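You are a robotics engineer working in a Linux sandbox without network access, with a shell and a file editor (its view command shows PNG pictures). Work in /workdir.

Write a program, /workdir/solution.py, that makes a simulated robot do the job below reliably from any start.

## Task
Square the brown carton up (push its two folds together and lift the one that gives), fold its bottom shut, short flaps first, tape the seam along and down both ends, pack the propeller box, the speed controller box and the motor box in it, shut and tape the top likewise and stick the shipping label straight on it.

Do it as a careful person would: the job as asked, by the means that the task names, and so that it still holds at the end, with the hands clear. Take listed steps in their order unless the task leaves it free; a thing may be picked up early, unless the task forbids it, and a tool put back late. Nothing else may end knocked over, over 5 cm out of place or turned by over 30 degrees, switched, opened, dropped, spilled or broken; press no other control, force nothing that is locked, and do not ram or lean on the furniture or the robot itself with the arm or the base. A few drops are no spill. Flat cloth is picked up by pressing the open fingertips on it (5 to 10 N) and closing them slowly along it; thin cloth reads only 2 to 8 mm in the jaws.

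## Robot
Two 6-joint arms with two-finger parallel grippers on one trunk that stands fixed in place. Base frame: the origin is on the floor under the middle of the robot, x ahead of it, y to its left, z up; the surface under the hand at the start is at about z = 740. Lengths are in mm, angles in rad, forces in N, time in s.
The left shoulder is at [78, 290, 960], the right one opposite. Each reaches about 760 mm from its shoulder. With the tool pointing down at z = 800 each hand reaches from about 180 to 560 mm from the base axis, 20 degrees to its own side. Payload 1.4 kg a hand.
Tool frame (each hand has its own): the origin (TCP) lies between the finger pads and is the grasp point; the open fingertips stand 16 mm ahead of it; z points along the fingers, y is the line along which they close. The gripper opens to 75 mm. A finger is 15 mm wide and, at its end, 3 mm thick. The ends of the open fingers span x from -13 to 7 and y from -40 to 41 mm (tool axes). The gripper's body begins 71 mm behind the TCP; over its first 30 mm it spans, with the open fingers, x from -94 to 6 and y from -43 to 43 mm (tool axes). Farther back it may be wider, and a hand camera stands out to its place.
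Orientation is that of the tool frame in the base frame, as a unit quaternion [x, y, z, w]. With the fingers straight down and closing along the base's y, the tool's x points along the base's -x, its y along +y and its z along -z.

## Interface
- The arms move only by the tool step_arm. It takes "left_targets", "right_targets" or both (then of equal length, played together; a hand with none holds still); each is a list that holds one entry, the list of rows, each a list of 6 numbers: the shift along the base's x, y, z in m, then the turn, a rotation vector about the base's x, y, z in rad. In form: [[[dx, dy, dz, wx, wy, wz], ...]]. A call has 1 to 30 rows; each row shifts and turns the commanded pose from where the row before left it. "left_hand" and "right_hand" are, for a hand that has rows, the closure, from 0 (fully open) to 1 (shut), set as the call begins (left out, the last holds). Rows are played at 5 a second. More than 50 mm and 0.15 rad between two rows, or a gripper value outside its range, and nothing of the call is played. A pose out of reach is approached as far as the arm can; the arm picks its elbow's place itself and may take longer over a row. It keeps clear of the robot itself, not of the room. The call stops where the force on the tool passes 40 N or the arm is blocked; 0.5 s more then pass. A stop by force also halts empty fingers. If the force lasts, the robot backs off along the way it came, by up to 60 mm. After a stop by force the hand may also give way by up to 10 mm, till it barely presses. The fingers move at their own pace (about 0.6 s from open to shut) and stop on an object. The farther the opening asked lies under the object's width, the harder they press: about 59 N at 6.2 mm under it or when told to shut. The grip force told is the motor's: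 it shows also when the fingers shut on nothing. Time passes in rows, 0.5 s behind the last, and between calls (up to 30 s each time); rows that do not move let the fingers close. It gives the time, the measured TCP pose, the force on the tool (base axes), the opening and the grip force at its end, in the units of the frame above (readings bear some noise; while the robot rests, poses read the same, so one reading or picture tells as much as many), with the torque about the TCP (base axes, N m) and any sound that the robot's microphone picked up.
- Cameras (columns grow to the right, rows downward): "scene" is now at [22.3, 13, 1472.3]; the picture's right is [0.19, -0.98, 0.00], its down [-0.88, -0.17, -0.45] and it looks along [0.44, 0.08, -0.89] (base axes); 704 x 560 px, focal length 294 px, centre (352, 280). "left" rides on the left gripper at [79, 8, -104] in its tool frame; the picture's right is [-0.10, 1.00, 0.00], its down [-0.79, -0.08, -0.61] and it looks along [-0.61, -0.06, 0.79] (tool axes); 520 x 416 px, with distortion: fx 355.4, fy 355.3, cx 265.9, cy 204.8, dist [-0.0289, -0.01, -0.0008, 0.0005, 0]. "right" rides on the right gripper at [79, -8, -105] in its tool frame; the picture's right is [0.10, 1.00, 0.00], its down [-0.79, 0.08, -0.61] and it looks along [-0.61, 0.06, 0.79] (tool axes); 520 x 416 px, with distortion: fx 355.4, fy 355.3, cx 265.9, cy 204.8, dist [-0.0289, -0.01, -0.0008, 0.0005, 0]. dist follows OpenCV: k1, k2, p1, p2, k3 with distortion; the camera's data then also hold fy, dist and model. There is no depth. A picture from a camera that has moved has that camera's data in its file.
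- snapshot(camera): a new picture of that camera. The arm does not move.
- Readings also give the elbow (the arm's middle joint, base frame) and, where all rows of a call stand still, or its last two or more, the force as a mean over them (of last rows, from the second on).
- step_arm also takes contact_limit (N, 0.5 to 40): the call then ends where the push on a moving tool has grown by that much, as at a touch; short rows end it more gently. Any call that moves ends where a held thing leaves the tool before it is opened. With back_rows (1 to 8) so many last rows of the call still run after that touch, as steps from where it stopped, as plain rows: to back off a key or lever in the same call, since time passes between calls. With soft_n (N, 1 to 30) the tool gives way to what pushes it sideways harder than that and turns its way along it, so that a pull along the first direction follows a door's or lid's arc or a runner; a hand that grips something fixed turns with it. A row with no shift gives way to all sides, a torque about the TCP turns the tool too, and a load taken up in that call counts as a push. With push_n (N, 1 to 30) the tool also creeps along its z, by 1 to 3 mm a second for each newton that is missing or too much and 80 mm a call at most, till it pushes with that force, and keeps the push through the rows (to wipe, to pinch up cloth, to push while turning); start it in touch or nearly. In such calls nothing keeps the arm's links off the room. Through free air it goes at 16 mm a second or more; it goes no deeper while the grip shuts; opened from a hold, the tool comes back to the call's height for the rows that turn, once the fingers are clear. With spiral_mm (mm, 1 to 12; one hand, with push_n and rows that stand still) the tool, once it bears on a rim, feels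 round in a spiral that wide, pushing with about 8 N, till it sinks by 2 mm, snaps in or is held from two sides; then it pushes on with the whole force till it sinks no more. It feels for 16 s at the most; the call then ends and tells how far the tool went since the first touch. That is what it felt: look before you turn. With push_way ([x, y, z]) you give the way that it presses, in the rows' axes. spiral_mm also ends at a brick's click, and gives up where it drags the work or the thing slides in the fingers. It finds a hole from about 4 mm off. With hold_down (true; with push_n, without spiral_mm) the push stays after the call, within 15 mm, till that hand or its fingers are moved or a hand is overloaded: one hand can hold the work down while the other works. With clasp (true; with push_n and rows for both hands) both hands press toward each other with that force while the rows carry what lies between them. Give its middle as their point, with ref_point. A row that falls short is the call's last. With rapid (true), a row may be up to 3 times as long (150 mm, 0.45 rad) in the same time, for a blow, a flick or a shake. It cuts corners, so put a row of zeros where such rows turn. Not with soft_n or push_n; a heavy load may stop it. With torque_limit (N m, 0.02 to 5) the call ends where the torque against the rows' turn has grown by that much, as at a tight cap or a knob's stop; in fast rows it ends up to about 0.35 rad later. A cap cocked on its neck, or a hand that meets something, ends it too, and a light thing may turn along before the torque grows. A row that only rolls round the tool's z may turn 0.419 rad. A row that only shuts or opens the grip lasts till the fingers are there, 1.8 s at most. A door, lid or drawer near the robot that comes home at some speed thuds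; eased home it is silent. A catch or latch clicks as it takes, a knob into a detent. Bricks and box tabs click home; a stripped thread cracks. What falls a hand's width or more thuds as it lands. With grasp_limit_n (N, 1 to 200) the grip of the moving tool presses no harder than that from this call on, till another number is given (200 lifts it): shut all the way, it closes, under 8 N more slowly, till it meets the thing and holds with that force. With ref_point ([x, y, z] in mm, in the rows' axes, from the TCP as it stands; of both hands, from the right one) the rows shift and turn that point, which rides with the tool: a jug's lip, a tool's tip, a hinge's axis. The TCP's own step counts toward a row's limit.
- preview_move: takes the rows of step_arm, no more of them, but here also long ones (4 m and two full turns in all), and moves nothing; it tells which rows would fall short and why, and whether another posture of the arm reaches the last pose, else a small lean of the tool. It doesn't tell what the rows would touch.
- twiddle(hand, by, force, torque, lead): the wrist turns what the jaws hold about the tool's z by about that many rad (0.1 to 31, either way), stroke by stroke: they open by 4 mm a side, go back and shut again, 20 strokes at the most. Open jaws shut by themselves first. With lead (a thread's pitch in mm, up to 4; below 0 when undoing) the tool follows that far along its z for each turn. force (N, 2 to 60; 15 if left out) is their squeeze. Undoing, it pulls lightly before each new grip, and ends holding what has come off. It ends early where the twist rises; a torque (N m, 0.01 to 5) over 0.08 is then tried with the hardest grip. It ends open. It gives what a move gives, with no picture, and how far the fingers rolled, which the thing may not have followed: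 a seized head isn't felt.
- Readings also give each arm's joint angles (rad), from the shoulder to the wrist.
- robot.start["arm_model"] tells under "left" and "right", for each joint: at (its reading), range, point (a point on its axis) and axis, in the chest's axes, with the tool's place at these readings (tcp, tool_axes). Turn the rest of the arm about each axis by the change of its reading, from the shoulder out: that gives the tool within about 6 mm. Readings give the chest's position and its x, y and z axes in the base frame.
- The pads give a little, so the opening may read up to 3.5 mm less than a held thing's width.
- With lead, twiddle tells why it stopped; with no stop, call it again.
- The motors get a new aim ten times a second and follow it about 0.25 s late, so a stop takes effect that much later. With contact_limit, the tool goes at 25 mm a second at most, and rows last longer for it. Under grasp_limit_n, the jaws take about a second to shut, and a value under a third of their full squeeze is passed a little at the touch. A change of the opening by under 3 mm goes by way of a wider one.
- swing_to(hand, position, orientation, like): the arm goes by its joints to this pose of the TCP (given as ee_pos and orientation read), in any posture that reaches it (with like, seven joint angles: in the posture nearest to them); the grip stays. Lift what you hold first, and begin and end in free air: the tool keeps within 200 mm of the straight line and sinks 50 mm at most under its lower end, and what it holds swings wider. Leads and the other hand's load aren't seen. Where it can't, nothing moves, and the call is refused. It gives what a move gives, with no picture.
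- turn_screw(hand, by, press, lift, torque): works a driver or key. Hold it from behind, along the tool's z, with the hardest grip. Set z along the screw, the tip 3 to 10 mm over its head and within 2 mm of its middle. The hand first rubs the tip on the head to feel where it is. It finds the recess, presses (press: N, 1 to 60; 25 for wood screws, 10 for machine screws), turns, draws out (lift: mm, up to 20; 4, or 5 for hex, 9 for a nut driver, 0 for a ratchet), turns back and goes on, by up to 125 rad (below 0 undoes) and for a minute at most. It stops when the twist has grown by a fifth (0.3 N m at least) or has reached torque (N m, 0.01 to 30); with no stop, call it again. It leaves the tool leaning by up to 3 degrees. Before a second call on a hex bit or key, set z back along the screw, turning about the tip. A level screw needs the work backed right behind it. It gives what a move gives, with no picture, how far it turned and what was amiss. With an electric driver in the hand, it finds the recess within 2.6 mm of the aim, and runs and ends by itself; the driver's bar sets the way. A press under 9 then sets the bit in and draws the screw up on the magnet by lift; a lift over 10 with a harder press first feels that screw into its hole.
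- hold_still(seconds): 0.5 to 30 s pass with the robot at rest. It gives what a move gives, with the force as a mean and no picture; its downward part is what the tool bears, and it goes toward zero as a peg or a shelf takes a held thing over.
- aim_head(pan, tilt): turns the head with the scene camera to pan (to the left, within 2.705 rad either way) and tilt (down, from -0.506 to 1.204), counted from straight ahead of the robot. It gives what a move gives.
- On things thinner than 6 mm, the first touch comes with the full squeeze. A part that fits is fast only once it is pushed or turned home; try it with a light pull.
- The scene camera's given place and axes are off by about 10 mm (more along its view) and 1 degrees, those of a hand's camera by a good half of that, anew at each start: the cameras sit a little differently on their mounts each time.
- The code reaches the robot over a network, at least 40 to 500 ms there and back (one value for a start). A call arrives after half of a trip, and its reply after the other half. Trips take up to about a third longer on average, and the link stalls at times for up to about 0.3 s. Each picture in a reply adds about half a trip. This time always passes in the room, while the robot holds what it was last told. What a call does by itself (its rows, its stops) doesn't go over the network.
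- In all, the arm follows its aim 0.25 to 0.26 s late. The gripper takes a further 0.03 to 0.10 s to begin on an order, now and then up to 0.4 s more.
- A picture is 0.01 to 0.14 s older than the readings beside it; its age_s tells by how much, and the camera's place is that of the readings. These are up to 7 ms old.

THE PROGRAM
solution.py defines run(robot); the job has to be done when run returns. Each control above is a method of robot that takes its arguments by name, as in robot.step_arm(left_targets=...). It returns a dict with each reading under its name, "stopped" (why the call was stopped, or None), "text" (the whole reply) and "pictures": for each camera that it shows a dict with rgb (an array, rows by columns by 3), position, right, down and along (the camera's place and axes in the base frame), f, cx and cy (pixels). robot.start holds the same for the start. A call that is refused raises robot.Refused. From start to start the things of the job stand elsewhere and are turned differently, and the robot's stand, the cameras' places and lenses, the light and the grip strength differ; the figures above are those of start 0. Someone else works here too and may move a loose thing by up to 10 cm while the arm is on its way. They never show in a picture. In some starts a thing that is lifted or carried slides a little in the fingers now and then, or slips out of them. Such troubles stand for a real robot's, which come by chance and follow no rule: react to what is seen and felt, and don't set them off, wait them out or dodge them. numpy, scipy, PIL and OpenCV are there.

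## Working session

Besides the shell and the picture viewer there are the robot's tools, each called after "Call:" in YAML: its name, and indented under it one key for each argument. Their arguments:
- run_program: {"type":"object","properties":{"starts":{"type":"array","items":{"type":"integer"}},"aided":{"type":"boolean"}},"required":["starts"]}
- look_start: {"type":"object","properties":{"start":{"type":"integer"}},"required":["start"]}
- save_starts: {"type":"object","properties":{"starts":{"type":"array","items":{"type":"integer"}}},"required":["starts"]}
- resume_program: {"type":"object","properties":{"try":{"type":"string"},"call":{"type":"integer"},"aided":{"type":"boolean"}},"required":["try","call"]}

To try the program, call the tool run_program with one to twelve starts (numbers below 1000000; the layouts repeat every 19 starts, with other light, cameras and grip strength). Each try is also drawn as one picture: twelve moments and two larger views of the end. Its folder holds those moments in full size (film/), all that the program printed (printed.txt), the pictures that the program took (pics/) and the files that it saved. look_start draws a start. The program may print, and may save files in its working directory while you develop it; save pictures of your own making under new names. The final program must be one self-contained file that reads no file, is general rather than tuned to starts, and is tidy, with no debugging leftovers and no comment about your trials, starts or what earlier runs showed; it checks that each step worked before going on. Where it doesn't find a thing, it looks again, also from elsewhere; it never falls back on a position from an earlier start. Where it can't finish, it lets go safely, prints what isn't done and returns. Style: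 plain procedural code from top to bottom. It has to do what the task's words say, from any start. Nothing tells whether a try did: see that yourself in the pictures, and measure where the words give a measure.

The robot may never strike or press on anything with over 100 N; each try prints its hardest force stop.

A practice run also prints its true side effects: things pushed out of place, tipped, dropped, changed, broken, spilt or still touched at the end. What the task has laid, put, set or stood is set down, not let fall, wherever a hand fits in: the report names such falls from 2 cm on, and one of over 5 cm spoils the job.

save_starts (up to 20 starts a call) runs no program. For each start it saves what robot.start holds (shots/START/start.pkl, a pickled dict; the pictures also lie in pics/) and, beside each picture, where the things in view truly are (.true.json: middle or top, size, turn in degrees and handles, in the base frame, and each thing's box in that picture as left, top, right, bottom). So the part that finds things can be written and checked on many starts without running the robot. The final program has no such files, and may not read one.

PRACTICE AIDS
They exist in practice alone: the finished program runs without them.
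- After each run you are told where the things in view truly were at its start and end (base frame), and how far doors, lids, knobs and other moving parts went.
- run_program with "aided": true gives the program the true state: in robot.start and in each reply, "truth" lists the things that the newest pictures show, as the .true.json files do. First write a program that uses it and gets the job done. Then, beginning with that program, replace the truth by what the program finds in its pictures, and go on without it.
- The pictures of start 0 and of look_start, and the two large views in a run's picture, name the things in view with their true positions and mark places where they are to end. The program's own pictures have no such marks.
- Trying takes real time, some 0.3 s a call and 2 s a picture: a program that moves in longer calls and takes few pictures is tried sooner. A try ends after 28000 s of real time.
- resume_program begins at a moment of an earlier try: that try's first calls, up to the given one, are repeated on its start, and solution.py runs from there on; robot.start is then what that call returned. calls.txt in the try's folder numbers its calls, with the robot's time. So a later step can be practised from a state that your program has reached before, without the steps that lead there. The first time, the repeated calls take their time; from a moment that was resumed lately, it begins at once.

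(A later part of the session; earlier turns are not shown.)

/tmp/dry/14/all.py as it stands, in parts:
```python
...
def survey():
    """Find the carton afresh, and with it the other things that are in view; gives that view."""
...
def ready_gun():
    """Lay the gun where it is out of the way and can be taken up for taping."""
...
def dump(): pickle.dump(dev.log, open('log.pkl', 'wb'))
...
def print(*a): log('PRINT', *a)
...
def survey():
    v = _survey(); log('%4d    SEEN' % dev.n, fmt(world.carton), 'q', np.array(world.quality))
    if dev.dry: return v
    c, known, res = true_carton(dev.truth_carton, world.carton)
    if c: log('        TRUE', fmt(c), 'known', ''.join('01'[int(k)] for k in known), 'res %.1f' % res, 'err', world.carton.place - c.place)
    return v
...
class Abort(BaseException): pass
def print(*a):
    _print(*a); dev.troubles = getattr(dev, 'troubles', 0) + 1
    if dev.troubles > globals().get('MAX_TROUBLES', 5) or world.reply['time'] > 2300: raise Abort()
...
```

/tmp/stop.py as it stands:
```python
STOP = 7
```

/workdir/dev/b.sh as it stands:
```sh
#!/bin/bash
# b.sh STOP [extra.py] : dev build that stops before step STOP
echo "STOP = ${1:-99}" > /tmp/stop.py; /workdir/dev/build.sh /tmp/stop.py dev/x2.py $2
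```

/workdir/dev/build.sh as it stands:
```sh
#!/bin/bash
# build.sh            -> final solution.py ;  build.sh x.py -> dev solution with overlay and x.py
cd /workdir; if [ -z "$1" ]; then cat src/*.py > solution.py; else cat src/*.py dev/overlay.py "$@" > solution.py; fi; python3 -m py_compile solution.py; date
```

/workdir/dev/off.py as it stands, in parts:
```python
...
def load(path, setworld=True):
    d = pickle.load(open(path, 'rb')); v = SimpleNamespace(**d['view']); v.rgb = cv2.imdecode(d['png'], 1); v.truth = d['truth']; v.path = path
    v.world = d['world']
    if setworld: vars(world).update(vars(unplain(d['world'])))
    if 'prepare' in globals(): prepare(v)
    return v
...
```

```bash
cd /workdir; cat src/e_vision.py src/f_finding.py
```

```text
# ------------------------------------------------------------------ seeing

# The ranges of hue, saturation and brightness; the table's brightness is 1.
COLOURS = {'card': ((25, 45), (.2, .85), (.08, 2)), 'tape': ((22, 38), (.54, 1), (.15, 2)),
           'red': ((-14, 11), (.33, 1), (.15, 2)), 'orange': ((11, 26), (.28, 1), (.2, 2)),
           'green': ((120, 170), (.22, 1), (.12, 2)), 'blue': ((198, 235), (.28, 1), (.27, 2)),
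           'slate': ((180, 260), (.06, .36), (.08, .6)), 'dark': ((-60, 300), (0, .4), (0, .4)),
           'light': ((-60, 300), (0, .16), (.45, 3)), 'drawn': ((20, 48), (.11, .85), (.08, 2))}
HEAD_ERRORS = np.r_[8, 8, 12, [DEG] * 3]


def place_view(view, errors):
    """Give a view its camera's true position and axes, from the errors of its arm or head."""
    if view.camera == 'scene':
        view.p, view.R = view.read_p + errors[:3], view.read_R @ rotmat(errors[3:])
    else:
        p, R = true_pose(view.camera, view.q, view.load, errors)
        mount_p, mount_R = world.arms[view.camera].mount
        view.p, view.R = p + R @ (mount_p + errors[12:15]), R @ rotmat(errors[15:18]) @ mount_R
    return view


def project(view, points):
    local = (points - view.p) @ view.R
    xy = local[..., :2] / np.maximum(local[..., 2:], 20)
    k1, k2, p1, p2 = view.dist
    r2 = np.minimum((xy ** 2).sum(-1, keepdims=True), 2)
    near = np.clip(xy, -1.5, 1.5)
    skew = 2 * near * (near @ [[p2], [p1]]) + r2 * [p2, p1]
    return (xy * (1 + k1 * r2 + k2 * r2 ** 2) + skew) * view.f + view.centre


def on_plane(view, pixel, z):
    """Where the ray through a pixel meets a height, lens distortion aside."""
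    ray = view.R @ np.r_[(pixel - view.centre) / view.f, 1]
    return view.p + ray * (z - view.p[2]) / min(ray[2], -0.05)


def paint(mask, corners, value=1):
    hull = cv2.convexHull((16 * corners).astype(np.int32))
    cv2.fillConvexPoly(mask, hull, value, shift=4)


def silhouette(view, solids):
    mask = np.zeros(view.rgb.shape[:2], np.uint8)
    for solid in solids:
        paint(mask, project(view, solid))
    return mask > 0


def prepare(view):
    """Balance a view's colours on the grey table and mark what the robot and the glare of its lamp hide."""
    pixels = view.rgb[::4, ::4].reshape(-1, 3).astype(float)
    grey = pixels[np.ptp(pixels, axis=1) <= 0.2 * pixels.max(1)]
    white = np.median(grey[grey.sum(1) >= np.percentile(grey.sum(1), 65)], 0)
    view.image = (view.rgb / white).astype(np.float32)
    view.hsv = cv2.cvtColor(cv2.GaussianBlur(view.image, (0, 0), 0.6), cv2.COLOR_RGB2HSV)
    view.hsv[..., 0] = (view.hsv[..., 0] + 60) % 360 - 60
    hidden = silhouette(view, FIXTURES[:1] + 8 * AHEAD if view.camera == 'scene' else []).astype(np.uint8)
    for hand, spheres in view.arms.items():
        for sphere in spheres[:17] if hand == view.camera else spheres:
            if (sphere[:3] - view.p) @ view.R[:, 2] > sphere[3] + 25:
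                across = np.linalg.svd((sphere[:3] - view.p)[None])[2][1:]
                paint(hidden, project(view, sphere[:3] + disc(ZERO, sphere[3], [0])[:, :2] @ across))
    view.hidden = hidden > 0
    view.glare = silhouette(view, [] if view.camera == 'scene' else [disc(view.p, 25, [view.p[2] - 100])])
    return view


def take(camera):
    picture = world.robot.snapshot(camera=camera)['pictures'][camera]
    view = SimpleNamespace(
        camera=camera, rgb=picture['rgb'], read_p=np.array(picture['position'], float),
        read_R=np.array([picture[key] for key in ('right', 'down', 'along')], float).T,
        f=np.array([picture['f'], picture.get('fy', picture['f'])]),
        centre=np.array([picture['cx'], picture['cy']]), dist=picture.get('dist', np.zeros(4))[:4],
        arms={hand: spheres_now(hand) for hand in HANDS})
    if camera == 'scene':
        return prepare(place_view(view, world.head_errors))
    arm = world.arms[camera]
    R = view.read_R @ arm.mount[1].T
    view.q = inverse_chain(camera, view.read_p - R @ arm.mount[0], R)[0] - BACKLASH * arm.drift
    view.load = joint_load(camera, view.q, arm.goal)
    return prepare(place_view(view, arm.errors))


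def shows(view, colour):
    low, high = np.array(COLOURS[colour]).T
    return ((view.hsv >= low) & (view.hsv <= high)).all(-1)


def evidence(view, colour, alike=(), covers=()):
    """For each pixel 1 where it has the colour, -1 where it has not, and 0 where there is doubt."""
    found = shows(view, colour)
    doubt = np.where(found, silhouette(view, alike),
                     view.hidden | view.glare | shows(view, 'dark') | silhouette(view, covers))
    if colour == 'slate':
        doubt |= view.hidden
    return np.where(doubt, 0, np.where(found, 1, -1)).astype(np.float32)


def blobs(view, marks, z, count=3):
    """The middles of the largest patches of evidence, as places at a height."""
    mask = cv2.morphologyEx((marks > 0).astype(np.uint8), cv2.MORPH_OPEN, np.ones((2, 2)))
    _, _, stats, middles = cv2.connectedComponentsWithStats(mask)
    order = 1 + np.argsort(-stats[1:, 4])
    places = [(on_plane(view, middles[i], z), on_plane(view, middles[i], TABLE + 60))
              for i in order if stats[i, 4] > 20]
    return [p[:2] for p, low in places if 150 < low[0] < 950 and -950 < low[1] < 520][:count]


def scorer(view, marks, around, reach, size=220):
    """A function that sums the evidence under solids, less their holes, near some points."""
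    uv = project(view, (around.reshape(-1, 1, 3) + reach * (2 * CUBE - 1) * [1, 1, 0]).reshape(-1, 3))
    low, high = np.maximum(uv.min(0), 0), np.minimum(uv.max(0), marks.shape[::-1])
    scale = size / max(*(high - low), 10)
    patch = cv2.warpAffine(cv2.GaussianBlur(marks, (0, 0), 0.8), scale * np.c_[np.eye(2), -low], (size, size))

    def score(solids, holes=()):
        mask = np.zeros((size, size), np.uint8)
        for value, parts in ((1, solids), (0, holes)):
            for part in parts:
                paint(mask, (project(view, part) - low) * scale, value)
        return float(cv2.mean(patch, mask)[0] * cv2.countNonZero(mask)) / scale ** 2
    return score


def climb(score, x, steps, halvings=5):
    """The nearest peak of a score, by a pattern search."""
    x, steps = np.array(x, float), np.diag(np.array(steps, float))
    best = score(x)
    for _ in range(halvings):
        for _ in range(12):
            before = best
            for step in np.vstack([steps, -steps]):
                value = score(x + step)
                if value > best:
                    best, x = value, x + step
            if best == before:
                break
        steps /= 2
    return x, best


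def outline(view, solids, spacing):
    """Points along the silhouette of boxes: their box, its corners' weights and outward normals."""
    index, weights, normals = [], [], []
    corners = project(view, solids)
    for i, uv in enumerate(corners):
        hull = cv2.convexHull(uv.astype(np.float32), returnPoints=False)[:, 0]
        for a, b in zip(hull, np.roll(hull, 1)):
            run = uv[b] - uv[a]
            count = int(min(norm(run), 700) / spacing)
            t = (np.arange(count)[:, None] + 0.5) / max(count, 1)
            index += [i] * count
            weights += list((1 - t) * np.eye(8)[a] + t * np.eye(8)[b])
            normals += [unit(run[::-1] * [-1, 1])] * count
    index, weights, normals = np.array(index, int), np.reshape(weights, (-1, 8)), np.reshape(normals, (-1, 2))
    uv = project(view, (weights[:, None] @ solids[index])[:, 0])
    covered = silhouette(view, solids)
    keep = ((uv > 6) & (uv < np.array(covered.shape[::-1]) - 7)).all(1)
    for distance in (2, 3.5, 6):
        x, y = np.round((uv + distance * normals) * keep[:, None]).astype(int).T
        keep &= ~covered[y, x] & ~view.hidden[y, x]
    return index[keep], weights[keep], normals[keep], uv[keep]


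def card_edges(view, solids, reach):
    """Where the card really meets a light background along the outline of the boxes."""
    index, weights, normals, uv = outline(view, solids, 4 if view.camera == 'scene' else 8)
    t = np.arange(-reach - 4, reach + 4.1, 0.5)
    at = (np.vstack([uv, [0, 0]])[:, None] + t[:, None] * np.vstack([normals, [0, 0]])[:, None]).astype(np.float32)
    layers = np.dstack([view.image[..., 2], shows(view, 'card'), shows(view, 'light')]).astype(np.float32)
    blue, card, light = np.moveaxis(cv2.blur(cv2.remap(layers, at, None, cv2.INTER_LINEAR), (3, 1))[:-1], -1, 0)
    rise = blue[:, 9:-7] - blue[:, 7:-9]
    fits = (np.maximum(card[:, :-16], card[:, 3:-13]) > 0.6) & (light[:, 14:-2] > 0.6)
    score = rise * fits * (1 - 0.5 * np.abs(t[8:-8]) / reach)
    row, k = np.arange(len(uv)), 1 + score[:, 1:-1].argmax(1)
    a, b, c = (rise[row, k + d] for d in (-1, 0, 1))
    offset = t[8 + k] + 0.5 * np.clip(0.5 * (a - c) / np.minimum(a - 2 * b + c, -1e-6), -1, 1)
    good = score[row, k] > 0.05
    return SimpleNamespace(view=view, index=index[good], weights=weights[good], normals=normals[good],
                           uv=(uv + offset[:, None] * normals)[good], sought=len(uv))


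def edge_misses(edges, solids):
    """By how many pixels the boxes' outline misses each edge point."""
    points = (edges.weights[:, None] @ solids[edges.index])[:, 0]
    return ((project(edges.view, points) - edges.uv) * edges.normals).sum(1)


def softened(misses, scale=0.7):
    """Residuals in which gross misses count for little."""
    return np.sign(misses) * scale * np.sqrt(np.log1p((misses / scale) ** 2))


def viewpoints(hand, target, distances, room):
    """Many free poses from which the hand's camera has a target in view, and their joints."""
    random = np.random.default_rng(0)
    count = 1500
    R = (Rz(random.uniform(-180, 180, count)) @ Ry(-75 * random.uniform(0, 1, count))
         @ Rz(random.uniform(-180, 180, count)) @ DOWN)
    sight = R @ unit(np.array([-0.42, 0, 0.9]))
    p = target - sight * random.uniform(*distances, (count, 1)) - R @ world.arms[hand].mount[0]
    q, margin = inverse_chain(hand, p, R)
    good = np.flatnonzero((margin > 0.2) & (sight[:, 2] < -0.55))
    spheres = arm_spheres(hand, q[good], 75)
    good = good[(clearance(spheres, np.concatenate([obstacles(), TABLE_TOP])) > room)
                & (sphere_gap(spheres, spheres_now(OTHER[hand])) > 60)]
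    return [Goal(p[i], R[i], jaws=75.0) for i in good], q[good]


def spread_views(hand, target, count):
    """Poses that view a target with the arm in postures as unlike as can be, in a short tour."""
    for farthest in (400, 470, 540):
        goals, q = viewpoints(hand, target, (290, farthest), 45)
        if len(goals) > 2 * count:
            break
    if len(goals) <= count:
        return goals
    q = q * [1.5, 1.5, 1.5, 1, 1, 0.5]
    chosen = [norm(q - q.mean(0), axis=1).argmin()]
    while len(chosen) < count:
        chosen.append(norm(q[:, None] - q[chosen], axis=2).min(1).argmax())
    tour = [chosen.pop(0)]
    while chosen:
        tour.append(chosen.pop(np.abs(q[chosen] - q[tour[-1]])[:, 3:].sum(1).argmin()))
    return [goals[i] for i in tour]


def open_tips(view, errors):
    """Where the ends of the open fingers should lie in their own camera's picture."""
    p, R = true_pose(view.camera, view.q, view.load, errors)
    return project(view, p + grid([3.45], (39.65, -39.65), [16]) @ R.T)


def seen_tips(views):
    """Where those ends do lie: they stay dark in all of a hand's pictures."""
    bright = np.percentile([view.image.max(2) for view in views], 75, axis=0).astype(np.float32)
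    tips = []
    for middle in open_tips(views[0], world.arms[views[0].camera].errors):
        dark = cv2.resize(cv2.getRectSubPix(bright, (121, 161), tuple(middle)), None, fx=4, fy=4) < 0.5
        labels = cv2.connectedComponents(dark.astype(np.uint8))[1]
        y, x = np.nonzero(labels == np.bincount(labels[-1], dark[-1]).argmax())
        top = y < y.min() + 20
        tips.append(middle + (np.array([x[top].mean(), y[top].mean()]) + 0.5) / 4 - [60.5, 80.5])
    return np.array(tips)


def fit_errors(views):
    """The errors of both arms and of the head with which all views show one and the same carton."""
    shape = carton_slabs(world.carton._replace(place=ZERO))
    spread = np.r_[ARM_ERRORS, ARM_ERRORS, HEAD_ERRORS, 100, 100, 100]

    def assume(x):
        errors = dict(zip((*HANDS, 'scene', 'carton'), np.split(x * spread, (24, 48, 54))))
        for view in views:
            place_view(view, errors[view.camera])
        return errors, at_place(shape, world.carton.place + errors['carton'])

    def residuals(x):
        errors, solids = assume(x)
        misses = np.concatenate([edge_misses(found, solids) for found in edges])
        tips_off = np.ravel([open_tips(own[hand][0], errors[hand]) - tips[hand] for hand in HANDS])
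        return np.r_[x, 0.4 * softened(misses, reach / 2), 1.2 * softened(tips_off, 2 * reach)]

    own = {hand: [view for view in views if view.camera == hand] for hand in HANDS}
    tips = {hand: seen_tips(own[hand]) for hand in HANDS}
    edges, x = [], np.zeros(57)
    for view in views:
        score = scorer(view, evidence(view, 'card'), assume(x)[1], 100)
        shift = climb(lambda d: score(at_place(shape, world.carton.place + d[:3]) + d[3] * UP),
                      np.zeros(4), (16, 16, 4, 8))[0]
        edges.append(card_edges(view, at_place(shape, world.carton.place + shift[:3]) + shift[3] * UP, 10))
    for reach in (8, 4, 2):
        x = least_squares(residuals, x, max_nfev=8).x
        errors, solids = assume(x)
        edges = [card_edges(view, solids, reach + 1) for view in views]
    return errors, [np.abs(edge_misses(found, solids)) for found in edges]


# ------------------------------------------------------------------ finding the things

def looks_of(name):
    """A thing's colour, its parts of that colour, its white parts, and how it may be turned."""
    if name in BOXES:
        length, width, height = BOXES[name]
        xs, ys, top = (-length / 2, length / 2), (-width / 2, width / 2), TABLE + height
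        parts = [block(xs, (-0.1 * width, ys[1]), [top]), block(xs, ys, (top - height / 4, top))]
        parts += [block([x], ys, (TABLE, top)) for x in xs]
        stripe = block(xs, (-0.43 * width, -0.1 * width), [top])
        return BOX_COLOURS[name], parts, [stripe], range(-180, 180, 15)
    if name == 'tape gun':
        hub = disc((39, 9), 36, [GUN_HEIGHT + 24])
        handle = block((-152, -22), (-26.5, -6.5), (GUN_HEIGHT - 14, GUN_HEIGHT + 15))
        return 'red', [hub, handle], [], range(-180, 180, 12)
    if name == 'label feeder':
        return 'slate', [FEEDER], [LABEL], range(-75, 76, 15)
    return 'drawn', DRAWINGS, [], range(-40, 41, 8)


def brown_things(without):
    """The things of the carton's colour, as boxes."""
    solids = list(carton_slabs(world.carton)) if world.carton and without != 'carton' else []
    for name, parts in (('tape gun', GUN_SOLIDS[1:] + GUN_HEIGHT * UP), ('leaflet', np.array(DRAWINGS))):
        if name in world.places and name != without:
            solids += list(at_place(parts, world.places[name]))
    return solids


def without_print(view, layer):
    size = 5 if view.camera == 'scene' else 9
    return cv2.morphologyEx(layer, cv2.MORPH_CLOSE, np.ones((size, size)))


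def whiteness(view):
    """Evidence for white paper, which is brighter than the table around it."""
    level = (np.clip(view.image.max(2), 0, 2) * 127).astype(np.uint8)
    around = cv2.medianBlur(level, 61 if view.camera == 'scene' else 181) / 127
    white = without_print(view, view.image.min(2)) > 1.08 * around
    return np.where(view.hidden | view.glare, 0, np.where(white, 1, -1)).astype(np.float32)


def find(view, name, near=None, least=0.35):
    """Where a thing is in a view, or None if it is not seen well enough; in doubt it has stayed near."""
    colour, parts, whites, yaws = looks_of(name)
    distance = np.inf if near is None or view.camera == 'scene' else norm(np.r_[near[:2], TABLE] - view.p)
    covers = [slab for slab in (carton_slabs(world.carton) if world.carton else ())
              if norm(slab.mean(0) - view.p) < distance - 30]
    marks = evidence(view, colour, brown_things(name) if colour == 'drawn' else (), covers)
    white = whiteness(view) if whites else 0 * marks
    if name in BOXES:
        marks, white = without_print(view, marks), np.maximum(white, -0.3)

    def laid(place):
        return [at_place(part, place) for part in parts], [at_place(part, place) for part in whites]

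    def area(place):
        solids, holes = laid(place)
        size = scorer(view, np.ones_like(marks), np.vstack(solids), 12)
        return size(solids, holes) + 0.25 * size(holes)

    def doubt(place):
        return pull and pull * min(norm(place[:2] - near[:2]) / 25, 1)

    def fit(starts, reach, steps):
        around = np.vstack([at_place(np.vstack(parts), place) for place in starts])
        coloured, blank = scorer(view, marks, around, reach), scorer(view, white, around, reach)

        def score(place):
            solids, holes = laid(place)
            return coloured(solids, holes) + (0.5 * blank(holes) if whites else 0) - doubt(place)
        return [climb(score, start, steps, 4) for start in sorted(starts, key=score)[-4:]]

    anchors = [part.mean(0) for part in parts]
    pull = 0.18 * area(near) if distance < np.inf else 0
    fits = [] if near is None else fit([near], 60, (12, 12, 6))
    for patches in zip(*[blobs(view, marks, anchor[2], 4 if name == 'leaflet' else 2) for anchor in anchors]):
        fits += fit([np.r_[middle - (Rz(yaw) @ anchor)[:2], yaw]
                     for middle, anchor in zip(patches, anchors) for yaw in yaws], 30, (6, 6, 6))
    if not fits:
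        return None
    place, score = fit([max(fits, key=lambda found: found[1])[0]], 12, (2, 2, 1))[0]
    score += doubt(place)
    world.quality = score / max(area(place), 1)
    return np.r_[place[:2], wrap(place[2])] if score > max(least * area(place), 30) else None


def shift_carton(view, marks, belief):
    """The carton moved, with its shape as believed, to where it best fits a view; and its score."""
    shape = carton_slabs(belief._replace(place=ZERO))
    starts = [belief.place]
    for middle in blobs(view, marks, shape[..., 2].mean(), 1):
        starts += [np.r_[middle, belief.place[2] + turn] for turn in range(-45, 46, 15)]
    patch = scorer(view, marks, np.vstack([at_place(shape, start) for start in starts]), 60, 300)

    def score(place):
        return patch(at_place(shape, place)) - 0.1 * norm(place - belief.place)
    fits = [climb(score, start, (12, 12, 6), 4) for start in (belief.place, max(starts, key=score))]
    place, best = max(fits, key=lambda found: found[1])
    return belief._replace(place=place), best


def find_carton(view, beliefs):
    """The carton's place and shape in a view, from the shapes that it may have; or None."""
    marks = evidence(view, 'card', brown_things('carton'))
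    belief = max((shift_carton(view, marks, belief) for belief in beliefs), key=lambda found: found[1])[0]
    spread = np.r_[30, 30, 15, 10 if belief.wall > 4 else 0.3, np.where(np.abs(belief.flaps - 45) < 38, 10, 2)]
    patch = scorer(view, marks, carton_slabs(belief), 40)

    def shaped(x):
        x = x * spread
        return Carton(belief.place + x[:3], belief.turns, belief.wall + x[3], belief.flaps + x[4:])

    x, score = climb(lambda x: patch(carton_slabs(shaped(x))) - 4 * x @ x, np.zeros(12),
                     [0.15] * 3 + [1] * 9, 3)
    for reach in (4, 2):
        edges = card_edges(view, carton_slabs(shaped(x)), reach)
        x = least_squares(lambda x: np.r_[x, 0.7 * softened(edge_misses(edges, carton_slabs(shaped(x))))],
                          x, max_nfev=8).x
    area = silhouette(view, carton_slabs(shaped(x))).sum()
    world.quality = score / max(area, 1), len(edges.uv), edges.sought
    return shaped(x) if score > 0.4 * area and len(edges.uv) > 15 else None
```

Call:
resume_program:
  try: "053_start48"
  call: 247
  aided: true

```text
start 48: the program ran to its end; ended at 855 s after 73 calls; force stops 0; side effects: none; picture: runs/055_start48/film.png
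truly, at the start (base frame, mm): brown carton middle [347.0, -216.0, 742.0], turned -97.0 degrees; propeller box middle [369.0, 12.0, 754.0], turned -87.0 degrees; brown carton inside top [305.0, -210.0, 813.0], turned -97.0 degrees; speed controller box middle [240.0, 165.0, 753.0], turned 73.0 degrees; motor box middle [291.0, 59.0, 761.0], turned 96.0 degrees; shipping label middle [466.0, 9.0, 815.0], turned -77.0 degrees; brown carton left wall middle [351.0, -181.0, 748.0], turned to 2.0 degrees (shut 90.0, open 0.0); brown carton left bottom flap middle [272.0, -171.0, 748.0], turned to 0.0 degrees (shut 90.0, open 0.0); brown carton front bottom flap middle [263.0, -205.0, 742.0], turned to 0.0 degrees (shut 90.0, open 0.0); brown carton back wall middle [329.0, -355.0, 751.0], turned to 178.0 degrees (shut 90.0, open 0.0); brown carton back bottom flap middle [245.0, -344.0, 751.0], turned to 0.0 degrees (shut 90.0, open 0.0); brown carton left top flap middle [430.0, -191.0, 748.0], turned to 0.0 degrees (shut 90.0, open 0.0); brown carton front top flap middle [430.0, -227.0, 742.0], turned to 0.0 degrees (shut 90.0, open 0.0); brown carton back top flap middle [412.0, -365.0, 751.0], turned to 0.0 degrees (shut 90.0, open 0.0); label feeder middle [498.0, 16.0, 777.0], turned -77.0 degrees; red tape gun middle [450.0, -567.0, 769.0], turned 3.0 degrees
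truly, at the end (base frame, mm): brown carton middle [342.0, -214.0, 859.0], turned -54.0 degrees; propeller box middle [305.0, 232.0, 754.0], turned -58.0 degrees; brown carton inside top [400.0, -172.0, 901.0], turned -54.0 degrees; speed controller box middle [240.0, 165.0, 753.0], turned 73.0 degrees; motor box middle [291.0, 59.0, 761.0], turned 96.0 degrees; shipping label middle [466.0, 9.0, 815.0], turned -77.0 degrees; brown carton front bottom flap middle [371.0, -194.0, 907.0], turned to 90.3 degrees (shut 90.0, open 0.0); brown carton right bottom flap middle [442.0, -230.0, 903.0], turned to 89.9 degrees (shut 90.0, open 0.0); brown carton right wall middle [463.0, -259.0, 859.0], turned to 89.7 degrees (shut 90.0, open 0.0); brown carton front top flap middle [343.0, -214.0, 775.0], turned to 1.4 degrees (shut 90.0, open 0.0); brown carton right top flap middle [463.0, -259.0, 779.0], turned to -0.0 degrees (shut 90.0, open 0.0); brown carton back bottom flap middle [430.0, -152.0, 907.0], turned to 90.2 degrees (shut 90.0, open 0.0); brown carton left bottom flap middle [359.0, -115.0, 903.0], turned to 89.9 degrees (shut 90.0, open 0.0); red tape gun middle [515.0, -569.0, 769.0], turned 32.0 degrees; brown carton left wall middle [338.0, -86.0, 859.0], turned to 89.7 degrees (shut 90.0, open 0.0); brown carton left top flap middle [338.0, -86.0, 779.0], turned to 0.0 degrees (shut 90.0, open 0.0)
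truly, parts that move: brown carton left wall turns from 90 (shut) to 0 (open) degrees: 2 at the start, 2 to 89.7 on the way, 89.7 at the end; brown carton left bottom flap turns from 90 (shut) to 0 (open) degrees: 0 at the start, 0 to 90 on the way, 89.9 at the end; brown carton front bottom flap turns from 90 (shut) to 0 (open) degrees: 0 at the start, 0 to 90.3 on the way, 90.3 at the end; brown carton back wall turns from 90 (shut) to 0 (open) degrees: 178 at the start, 90.3 to 178 on the way, 90.3 at the end; brown carton back bottom flap turns from 90 (shut) to 0 (open) degrees: 0 at the start, 0 to 90.3 on the way, 90.2 at the end; brown carton left top flap turns from 90 (shut) to 0 (open) degrees: 0 at the start, 0 to 0 on the way, 0 at the end; brown carton front top flap turns from 90 (shut) to 0 (open) degrees: 0 at the start, 0 to 1.9 on the way, 1.4 at the end; brown carton back top flap turns from 90 (shut) to 0 (open) degrees: 0 at the start, 0 to 1.8 on the way, 1.5 at the end
```

```bash
cd /workdir; cat /tmp/dall_out.txt; ls runs | tail -2; grep "PRINT\|GAVE\|ABORT\|leant\|CHECK\|>> \|FIND\|END\|Error" runs/055_start48/out.txt | cut -c1-200 | tail -50
```

```text
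054_start48
055_start48
 248    FIND scene tape gun [ 524.2 -568.5   31.5] q 0.60 err [10.2  1.5  1.5]
 248  >> arrange taping
 248  >> carry taping
 260    FIND scene tape gun [ 524.  -568.8   31.8] q 0.62 err [10.   1.2  1.8]
 260  >> pick tape gun right
 262    FIND right tape gun [ 524.7 -571.1   31.2] q 0.88 err [10.7 -1.1  1.2]
 269  >> hold_flaps_down
 309  >> put tape gun right [ 524.  -568.8   31.8]
CHECKPOINT step 7 call 320
END time 855 calls 320 cpu 9
```

```bash
cd /workdir; grep "PRINT\|GAVE\|ABORT\|leant\|CHECK\|>> \|FIND\|END\|Error\|HEARD" runs/054_start48/out.txt | cut -c1-200 | head -50; echo; grep "PRINT\|GAVE\|ABORT\|leant\|CHECK\|>> \|FIND\|END\|Error\|HEARD" runs/055_start48/out.txt | cut -c1-200 | head -40; cat /tmp/dall_out.txt
```

```text
 248    FIND scene tape gun [ 524.  -568.6   31.8] q 0.59 err [10.   1.4  1.8]
 248  >> arrange taping
 248  >> carry taping
 262    FIND scene tape gun [ 524.  -568.4   32. ] q 0.62 err [10.   1.6  2. ]
 262  >> pick tape gun right
 264    FIND right tape gun [ 524.6 -571.3   31.1] q 0.88 err [10.6 -1.3  1.1]
 269  >> hold_flaps_down
PRINT tape the bottom: stopped in row 19 (right hand): the held thing left the tool; the commanded pose is now the measured one
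 270  >> withdraw
 279    FIND scene tape gun [ 603.  -540.5   97.2] q 0.55 err [11.  -0.5  1.2]
 279  >> put_aside tape gun
 279  >> relocate tape gun
 280    FIND scene tape gun [ 602.3 -540.5   97.8] q 0.55 err [10.3 -0.5  1.8]
 280  >> drag tape gun
 286    FIND scene tape gun [ 600.6 -539.7   97. ] q 0.56 err [11.6 -0.7  1. ]
 286  >> put_aside tape gun
 286  >> relocate tape gun
 287    FIND scene tape gun [ 600.6 -539.7   97. ] q 0.56 err [11.6 -0.7  1. ]
 287  >> drag tape gun
 295    FIND scene tape gun [ 597.4 -537.5   96.2] q 0.55 err [10.4 -0.5  1.2]
 295  >> put_aside tape gun
 295  >> relocate tape gun
 296    FIND scene tape gun [ 597.4 -539.5   96.2] q 0.55 err [10.4 -2.5  1.2]
 296  >> drag tape gun
 304    FIND scene tape gun [ 595.5 -536.8   95.8] q 0.56 err [10.5 -0.8  1.8]
 304  >> put_aside tape gun
 304  >> relocate tape gun
 305    FIND scene tape gun [ 595.5 -536.3   95.5] q 0.57 err [10.5 -0.3  1.5]
 305  >> drag tape gun
 314    FIND scene tape gun [ 593.2 -533.9   94.6] q 0.55 err [11.2 -0.9  1.6]
 314  >> put_aside tape gun
 314  >> relocate tape gun
 315    FIND scene tape gun [ 593.  -533.4   94.4] q 0.54 err [11.  -0.4  1.4]
 315  >> drag tape gun
 324    FIND scene tape gun [ 590.  -531.1   93.6] q 0.57 err [11.  -1.1  1.6]
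 324  >> put_aside tape gun
 324  >> relocate tape gun
 325    FIND scene tape gun [ 590.5 -530.6   93.8] q 0.57 err [11.5 -0.6  1.8]
 325  >> drag tape gun
PRINT tape the bottom: the tape gun cannot be taken up
 329  >> withdraw
 338    FIND scene tape gun [ 587.5 -529.2   92.2] q 0.58 err [10.5 -1.2  1.2]
 338  >> put_aside tape gun
 338  >> relocate tape gun
 339    FIND scene tape gun [ 587.5 -528.7   92.2] q 0.57 err [10.5 -0.7  1.2]
 339  >> drag tape gun
 346    FIND scene tape gun [ 585.4 -526.    91.4] q 0.57 err [10.4 -0.   1.4]
 346  >> put_aside tape gun
 346  >> relocate tape gun
 347    FIND scene tape gun [ 585.2 -525.5   91.5] q 0.56 err [10.2  0.5  1.5]

 248    FIND scene tape gun [ 524.2 -568.5   31.5] q 0.60 err [10.2  1.5  1.5]
 248  >> arrange taping
 248  >> carry taping
 260    FIND scene tape gun [ 524.  -568.8   31.8] q 0.62 err [10.   1.2  1.8]
 260  >> pick tape gun right
 262    FIND right tape gun [ 524.7 -571.1   31.2] q 0.88 err [10.7 -1.1  1.2]
 269  >> hold_flaps_down
      HEARD rip
      HEARD rip
      HEARD rip
      HEARD rip, rip
      HEARD rip, rip, rip, rip
      HEARD rip
      HEARD rip, rip
      HEARD snap
 309  >> put tape gun right [ 524.  -568.8   31.8]
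CHECKPOINT step 7 call 320
END time 855 calls 320 cpu 9
```

```bash
cd /workdir; sed -n 265,282p runs/054_start48/calls.txt | cut -c1-120; ls runs/054_start48/views | head -12; ls runs/054_start48/ckpt; head -5 runs/054_start48/calls.txt | cut -c1-150; cat /tmp/dall_out.txt
```

```text
265 715.1 s step_arm
266 716.5 s step_arm
267 718.0 s step_arm
268 720.2 s step_arm
269 722.7 s step_arm
270 727.3 s step_arm
271 729.1 s step_arm
272 731.5 s step_arm
273 733.4 s step_arm
274 735.8 s step_arm
275 739.5 s step_arm
276 740.5 s swing_to
277 741.5 s swing_to
278 741.8 s snapshot
279 743.7 s snapshot
280 746.6 s snapshot
281 751.7 s step_arm
282 753.1 s step_arm
0248_scene.pkl
0250_scene.pkl
0261_scene.pkl
0262_scene.pkl
0264_right.pkl
0278_scene.pkl
0279_scene.pkl
0280_scene.pkl
0286_scene.pkl
0287_scene.pkl
0295_scene.pkl
0296_scene.pkl
07_0448_1182.7.pkl
1 1.4 s aim_head
2 3.8 s step_arm
3 4.1 s snapshot
4 4.8 s snapshot
5 5.6 s snapshot
```

```bash
cd /workdir; python3 - <<'E'
import pickle
d=pickle.load(open('runs/054_start48/views/0278_scene.pkl','rb'))
w=d['world']; print(w['reply']['time'], list(w['reply'])[:30]); print(w['places'])
import os
pickle.dump({'world':w,'k':6,'truth':d['truth']},open('runs/054_start48/ckpt/06_0277_741.5.pkl','wb'))
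E
cat > /tmp/ex.py <<'E'
_ts = tape_seam
def tape_seam():
    survey(); ready_gun(); raise Abort()
STEPS = list(STEPS); STEPS[6] = ('tape the bottom', tape_seam)
E
dev/b.sh 7 /tmp/ex.py
```

```text
741.5 ['stopped', 'text', 'time', 'left_ee_pos', 'left_orientation', 'left_ft_force', 'left_moment', 'left_width', 'left_gripper_force', 'left_joint angles', 'left_elbow', 'right_ee_pos', 'right_orientation', 'right_ft_force', 'right_moment', 'right_width', 'right_gripper_force', 'right_joint angles', 'right_elbow', 'chest position', 'chest axes', 'head pan, tilt', 'truth']
{'leaflet': array([ 626.07035729, -178.96335357,    0.75      ]), 'label feeder': array([505.39565117,  15.44765405,  13.        ]), 'speed controller box': array([248.53341418, 160.95137207,  73.        ]), 'motor box': array([299.40233106,  56.4478126 ,  99.125     ]), 'propeller box': array([320., 225., -60.]), 'tape gun': array([ 547.47846954, -305.63101896,    0.        ])}
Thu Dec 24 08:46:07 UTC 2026
```

Call:
resume_program:
  try: "054_start48"
  call: 277
  aided: true

```text
start 48: the program ran to its end; ended at 1029 s after 134 calls; force stops 0; side effects: none; picture: runs/056_start48/film.png
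truly, at the start (base frame, mm): brown carton middle [347.0, -216.0, 742.0], turned -97.0 degrees; propeller box middle [369.0, 12.0, 754.0], turned -87.0 degrees; brown carton inside top [305.0, -210.0, 813.0], turned -97.0 degrees; speed controller box middle [240.0, 165.0, 753.0], turned 73.0 degrees; motor box middle [291.0, 59.0, 761.0], turned 96.0 degrees; shipping label middle [466.0, 9.0, 815.0], turned -77.0 degrees; brown carton left wall middle [351.0, -181.0, 748.0], turned to 2.0 degrees (shut 90.0, open 0.0); brown carton left bottom flap middle [272.0, -171.0, 748.0], turned to 0.0 degrees (shut 90.0, open 0.0); brown carton front bottom flap middle [263.0, -205.0, 742.0], turned to 0.0 degrees (shut 90.0, open 0.0); brown carton back wall middle [329.0, -355.0, 751.0], turned to 178.0 degrees (shut 90.0, open 0.0); brown carton back bottom flap middle [245.0, -344.0, 751.0], turned to 0.0 degrees (shut 90.0, open 0.0); brown carton left top flap middle [430.0, -191.0, 748.0], turned to 0.0 degrees (shut 90.0, open 0.0); brown carton front top flap middle [430.0, -227.0, 742.0], turned to 0.0 degrees (shut 90.0, open 0.0); brown carton back top flap middle [412.0, -365.0, 751.0], turned to 0.0 degrees (shut 90.0, open 0.0); label feeder middle [498.0, 16.0, 777.0], turned -77.0 degrees; red tape gun middle [450.0, -567.0, 769.0], turned 3.0 degrees
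truly, at the end (base frame, mm): brown carton middle [342.0, -202.0, 859.0], turned -54.0 degrees; propeller box middle [305.0, 232.0, 754.0], turned -58.0 degrees; brown carton inside top [400.0, -160.0, 901.0], turned -54.0 degrees; speed controller box middle [240.0, 165.0, 753.0], turned 73.0 degrees; motor box middle [291.0, 59.0, 761.0], turned 96.0 degrees; shipping label middle [466.0, 9.0, 815.0], turned -77.0 degrees; red tape gun middle [433.0, -522.0, 789.0], turned 111.0 degrees; brown carton front bottom flap middle [361.0, -189.0, 934.0], turned to 40.2 degrees (shut 90.0, open 0.0); brown carton right bottom flap middle [443.0, -218.0, 906.0], turned to 86.3 degrees (shut 90.0, open 0.0); brown carton right wall middle [463.0, -247.0, 859.0], turned to 89.3 degrees (shut 90.0, open 0.0); brown carton front top flap middle [342.0, -202.0, 775.0], turned to 0.0 degrees (shut 90.0, open 0.0); brown carton right top flap middle [463.0, -248.0, 779.0], turned to -0.0 degrees (shut 90.0, open 0.0); brown carton back bottom flap middle [441.0, -133.0, 934.0], turned to 40.0 degrees (shut 90.0, open 0.0); brown carton left bottom flap middle [359.0, -103.0, 906.0], turned to 86.3 degrees (shut 90.0, open 0.0); brown carton back wall middle [460.0, -119.0, 859.0], turned to 90.7 degrees (shut 90.0, open 0.0); brown carton left wall middle [339.0, -74.0, 859.0], turned to 89.3 degrees (shut 90.0, open 0.0)
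truly, parts that move: brown carton left wall turns from 90 (shut) to 0 (open) degrees: 2 at the start, 2 to 89.3 on the way, 89.3 at the end; brown carton left bottom flap turns from 90 (shut) to 0 (open) degrees: 0 at the start, 0 to 86.4 on the way, 86.3 at the end; brown carton front bottom flap turns from 90 (shut) to 0 (open) degrees: 0 at the start, 0 to 40.2 on the way, 40.2 at the end; brown carton back wall turns from 90 (shut) to 0 (open) degrees: 178 at the start, 90.6 to 178 on the way, 90.7 at the end; brown carton back bottom flap turns from 90 (shut) to 0 (open) degrees: 0 at the start, 0 to 40.3 on the way, 40 at the end; brown carton left top flap turns from 90 (shut) to 0 (open) degrees: 0 at the start, 0 to 0 on the way, 0 at the end; brown carton front top flap turns from 90 (shut) to 0 (open) degrees: 0 at the start, -0.1 to 0.8 on the way, 0 at the end; brown carton back top flap turns from 90 (shut) to 0 (open) degrees: 0 at the start, 0 to 1.8 on the way, 1.6 at the end
```

```bash
cd /workdir; cat /tmp/dall_out.txt; ls runs | tail -1; cut -c1-160 runs/056_start48/out.txt | head -90
```

```text
056_start48
RESUMED /workdir/runs/054_start48/ckpt/06_0277_741.5.pkl
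STEP 6 tape the bottom cpu 0
 278    FIND scene tape gun None q 0.21 err None
 278    SEEN T1 [ 407.4 -160.3   36.3] wall 89 flaps [42 86 40 86  2  0  0  2] q 0.47375530338814403
        TRUE T1 [ 400.9 -160.7   35.7] wall 89 flaps [40 86 40 86  0  0  0  2] known 11111100 res 1.0 err [6.5 0.4 0.6]
 279    FIND scene tape gun None q 0.22 err None
 280  749 park r [ 107. -566. 1000.] e [-4.5  9.4 -0.8] [ 1.2  0.6 -0.8] F [ 1.3 -0.9 -0.3] w26
 280  749 park l [ 324.  356. 1000.] e [-1.5 -1.5  0.4] [-0.1  0.1 -0.2] F [ 0.1  0.6 -0.3] w74
 281    FIND scene tape gun None q 0.00 err None
 282  753 park l [ 327.  262. 1000.] e [-4.1 -0.8 -2.8] [-0.2  0.8 -0.8] F [0.2 0.4 1.6] w74
 282  753 park r [ 326. -347. 1000.] e [-6.8  3.7 -4.1] [0.7 1.8 1. ] F [ 0.6 -1.2  2.3] w26
 283    FIND scene tape gun None q 0.14 err None
 284  756 park r [ 215. -521. 1000.] e [-5.1  6.7 -4.5] [ 1.3  1.2 -0.8] F [ 0.3 -0.6  2.5] w26
 284  756 park l [ 281.  455. 1000.] e [-3.  -4.9 -1.8] [-0.4  0.4 -0.2] F [-0.5  1.1  1.2] w74
 285    FIND scene tape gun None q 0.00 err None
 286  762 lookouts l [ 405.  -79. 1049.] e [-0.6 -1.9 -4. ] [ 0.2 -0.  -0.4] F [0.  1.  0.7] w74
 287    FIND left tape gun None q -0.00 err None
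 288  766 park l [ 329.  324. 1000.] e [-0.7  0.8 -1.5] [0.  0.3 0.1] F [-0.  -0.4  0.8] w74
 288  766 park r [ 294. -435. 1000.] e [-4.4  2.2 -4. ] [ 0.8  1.5 -0.1] F [ 0.5 -0.3  2.1] w26
 289  769 lookouts r [ 423. -383.  916.] e [ 2.  -2.9 -1.6] [-0.8 -0.4 -0.1] F [-0.4  0.4  0.9] w75
 290    FIND right tape gun None q -0.73 err None
 291  774 lookouts r [ 354. -390.  911.] e [-2.  -1.3 -1.4] [-0.2  0.5 -0.3] F [ 0.6  0.3 -0.2] w75
 292    FIND right tape gun None q 0.00 err None
 294  782 lookouts r [ 355. -335.  902.] e [-1.5  0.9 -2.8] [0.  0.7 0.1] F [ 0.1 -0.4  0.7] w75
 295    FIND right tape gun None q -0.87 err None
 296  787 park r [ 294. -435. 1000.] e [-1.2 -3.4 -1. ] [-0.2  0.4 -0.2] F [0.8 1.4 0.3] w75
PRINT tape the bottom: the tape gun is not to be seen
 296  >> withdraw
 297  788 withdraw l [326. 325. 998.] e [-0.   0.5  0. ] [0.2 0.  0. ] F [ 0.  -0.1  0. ] w74
 298  791 withdraw l [ 314.  324. 1067.] e [-0.3  1.5 -0.9] [0.1 0.4 0.1] F [ 0.2 -0.7  0.5] w74
 299  793 withdraw r [ 293. -438. 1000.] e [-0.8 -1.4 -0. ] [-0.1  0.1  0.4] F [ 0.4  0.6 -0.1] w75
 300  795 withdraw r [ 282. -432. 1068.] e [-1.2 -0.9 -1.3] [-0.3  0.3  0.5] F [0.1 0.4 0.9] w75
 301  797 park l [ 329.  324. 1000.] e [-1.3  3.5 -1.6] [0.3 0.5 0.3] F [ 0.2 -1.6  0.7] w74
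 301  797 park r [ 294. -435. 1000.] e [-3.  -1.9 -1.4] [-0.1  0.6  0.2] F [0.8 1.  0.5] w75
 304    FIND scene tape gun None q 0.10 err None
 304    SEEN T1 [ 407.4 -160.2   36.3] wall 89 flaps [42 86 40 86  2  0  0  2] q 0.4984155992373647
        TRUE T1 [ 400.9 -160.7   35.7] wall 89 flaps [40 86 40 86  0  0  0  2] known 11111100 res 1.0 err [6.5 0.5 0.6]
 305    FIND scene tape gun None q 0.09 err None
 305    SEEN T1 [ 407.4 -160.2   36.3] wall 89 flaps [42 86 40 86  2  0  0  2] q 0.47833250128542154
        TRUE T1 [ 400.9 -160.7   35.7] wall 89 flaps [40 86 40 86  0  0  0  2] known 11111100 res 1.0 err [6.5 0.5 0.6]
 306    FIND scene tape gun None q 0.07 err None
 307  806 park r [ 107. -566. 1000.] e [-1.4  4.7 -1.2] [-0.1  0.3 -1.1] F [-0.  -0.   0.9] w75
 307  806 park l [ 324.  356. 1000.] e [-0.5  1.1 -2.2] [ 0.2  0.4 -0. ] F [-0.1 -0.3  1.4] w74
 308    FIND scene tape gun None q 0.00 err None
 309  810 park l [ 327.  262. 1000.] e [-0.   2.3 -2. ] [ 0.3  0.3 -0.3] F [-0.2 -1.   1.1] w74
 309  810 park r [ 326. -347. 1000.] e [-0.4  0.3 -1.4] [ 0.4 -0.   1. ] F [-0.1  0.4  0.6] w75
 310    FIND scene tape gun None q 0.00 err None
 311  814 park r [ 215. -521. 1000.] e [-0.5 -0.3 -0.4] [-0.3  0.1 -0.4] F [-0.1  0.1  0.4] w75
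 311  814 park l [ 281.  455. 1000.] e [ 0.8 -0.3 -2.8] [ 0.5  0.  -0. ] F [-1.1  0.4  2.3] w74
 312    FIND scene tape gun None q 0.00 err None
 313  819 lookouts l [ 405.  -79. 1049.] e [-0.5 -0.7 -1.1] [ 0.  -0.  -0.5] F [0.3 0.  0.2] w74
 314    FIND left tape gun None q -0.00 err None
 315  823 park l [ 329.  324. 1000.] e [-0.1 -0.1 -0.4] [-0.1  0.4  0.1] F [0.2 0.  0.1] w74
 315  823 park r [ 294. -435. 1000.] e [ 1.4 -2.5 -0.4] [-0.3  0.1  0.1] F [0.  0.5 0.4] w75
 316  826 lookouts r [ 423. -383.  916.] e [-0.3 -2.4 -0.7] [-0.5  0.1 -0.5] F [ 0.1  0.6 -0. ] w75
 317    FIND right tape gun None q -0.74 err None
 318  831 lookouts r [ 354. -390.  911.] e [-2.1 -1.  -0.9] [-0.1  0.7 -0.4] F [ 2.1 -0.5 -1.6] w75
 319    FIND right tape gun None q 0.00 err None
 321  840 lookouts r [ 355. -335.  902.] e [-1.8  0.1 -1.7] [0.3 0.5 0.1] F [ 1.9  0.8 -0.4] w75
 322    FIND right tape gun None q -0.95 err None
 323  844 park r [ 294. -435. 1000.] e [-2.3 -0.4  1.4] [0.  0.3 0. ] F [ 0.8  0.4 -1.4] w75
PRINT tape the bottom: the tape gun is not to be seen
 323  >> withdraw
 324  846 withdraw l [327. 324. 998.] e [-1.2  0.3 -0.8] [ 0.1  0.3 -0.1] F [ 0.1 -0.1  0.5] w74
 325  848 withdraw l [ 315.  323. 1067.] e [-0.7  0.7 -2. ] [0.1 0.2 0.1] F [-0.1 -0.3  1.4] w74
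 326  850 withdraw r [ 291. -435. 1002.] e [-1.5 -0.1  0.4] [-0.2  0.3  0.2] F [ 0.3  0.  -0.4] w75
 327  852 withdraw r [ 281. -429. 1070.] e [ 0.2 -0.6 -0.8] [-0.3  0.   0.3] F [-0.2  0.   0.8] w75
 328  854 park l [ 329.  324. 1000.] e [ 0.1  0.6 -1.4] [ 0.2  0.1 -0. ] F [-0.2 -0.   1. ] w74
 328  854 park r [ 294. -435. 1000.] e [-0.7 -0.1 -1.2] [-0.1  0.6  0.3] F [-0.  -0.3  0.8] w75
 331    FIND scene tape gun None q 0.10 err None
 331    SEEN T1 [ 407.4 -160.2   36.3] wall 89 flaps [42 85 40 86  2  0  0  2] q 0.46836219014482716
        TRUE T1 [ 400.9 -160.7   35.7] wall 89 flaps [40 86 40 86  0  0  0  2] known 11111100 res 1.0 err [6.5 0.5 0.6]
 332    FIND scene tape gun None q 0.10 err None
 332    SEEN T1 [ 407.4 -160.2   36.3] wall 89 flaps [42 85 40 86  2  0  0  2] q 0.4748861074561931
        TRUE T1 [ 400.9 -160.7   35.7] wall 89 flaps [40 86 40 86  0  0  0  2] known 11111100 res 1.0 err [6.5 0.5 0.6]
 333    FIND scene tape gun None q 0.10 err None
 334  864 park r [ 107. -566. 1000.] e [-1.   3.3 -0.3] [-0.3  0.3 -0.8] F [-0.3 -0.   0.4] w75
 334  864 park l [ 324.  356. 1000.] e [-1.   1.8 -0.2] [ 0.3 -0.1  0.1] F [ 0.  -0.8  0.1] w74
 335    FIND scene tape gun None q 0.00 err None
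 336  868 park l [ 327.  262. 1000.] e [-1.2 -0.7 -0.8] [ 0.4 -0.1 -0.9] F [-0.   1.   0.9] w74
 336  868 park r [ 326. -347. 1000.] e [ 0.   1.8 -2.1] [0.3 0.2 1. ] F [-0.3 -0.7  1.5] w75
 337    FIND scene tape gun None q 0.00 err None
 338  871 park r [ 215. -521. 1000.] e [-2.3  1.  -2.8] [-0.   0.4 -0.8] F [0.1 0.4 1.9] w75
 338  871 park l [ 281.  455. 1000.] e [-3.9  1.1 -1.1] [0.6 0.2 0.2] F [ 0.5 -0.9  0.7] w74
 339    FIND scene tape gun None q 0.00 err None
 340  876 lookouts l [ 405.  -79. 1049.] e [-4.   1.5 -3.9] [ 0.3  0.4 -0.5] F [ 0.4 -0.1  0.3] w74
 341    FIND left tape gun None q -0.00 err None
 342  880 park l [ 329.  324. 1000.] e [-1.1  2.2 -1. ] [-0.1  0.4  0.2] F [ 0.3 -1.4  0.1] w74
 342  880 park r [ 294. -435. 1000.] e [-0.5 -0.2 -2.7] [-0.1  0.3  0. ] F [-0.3  0.1  1.9] w75
 343  884 lookouts r [ 423. -383.  916.] e [-0.8 -1.8 -0.7] [-0.3 -0.1 -0.1] F [ 0.   0.6 -0.1] w75
```

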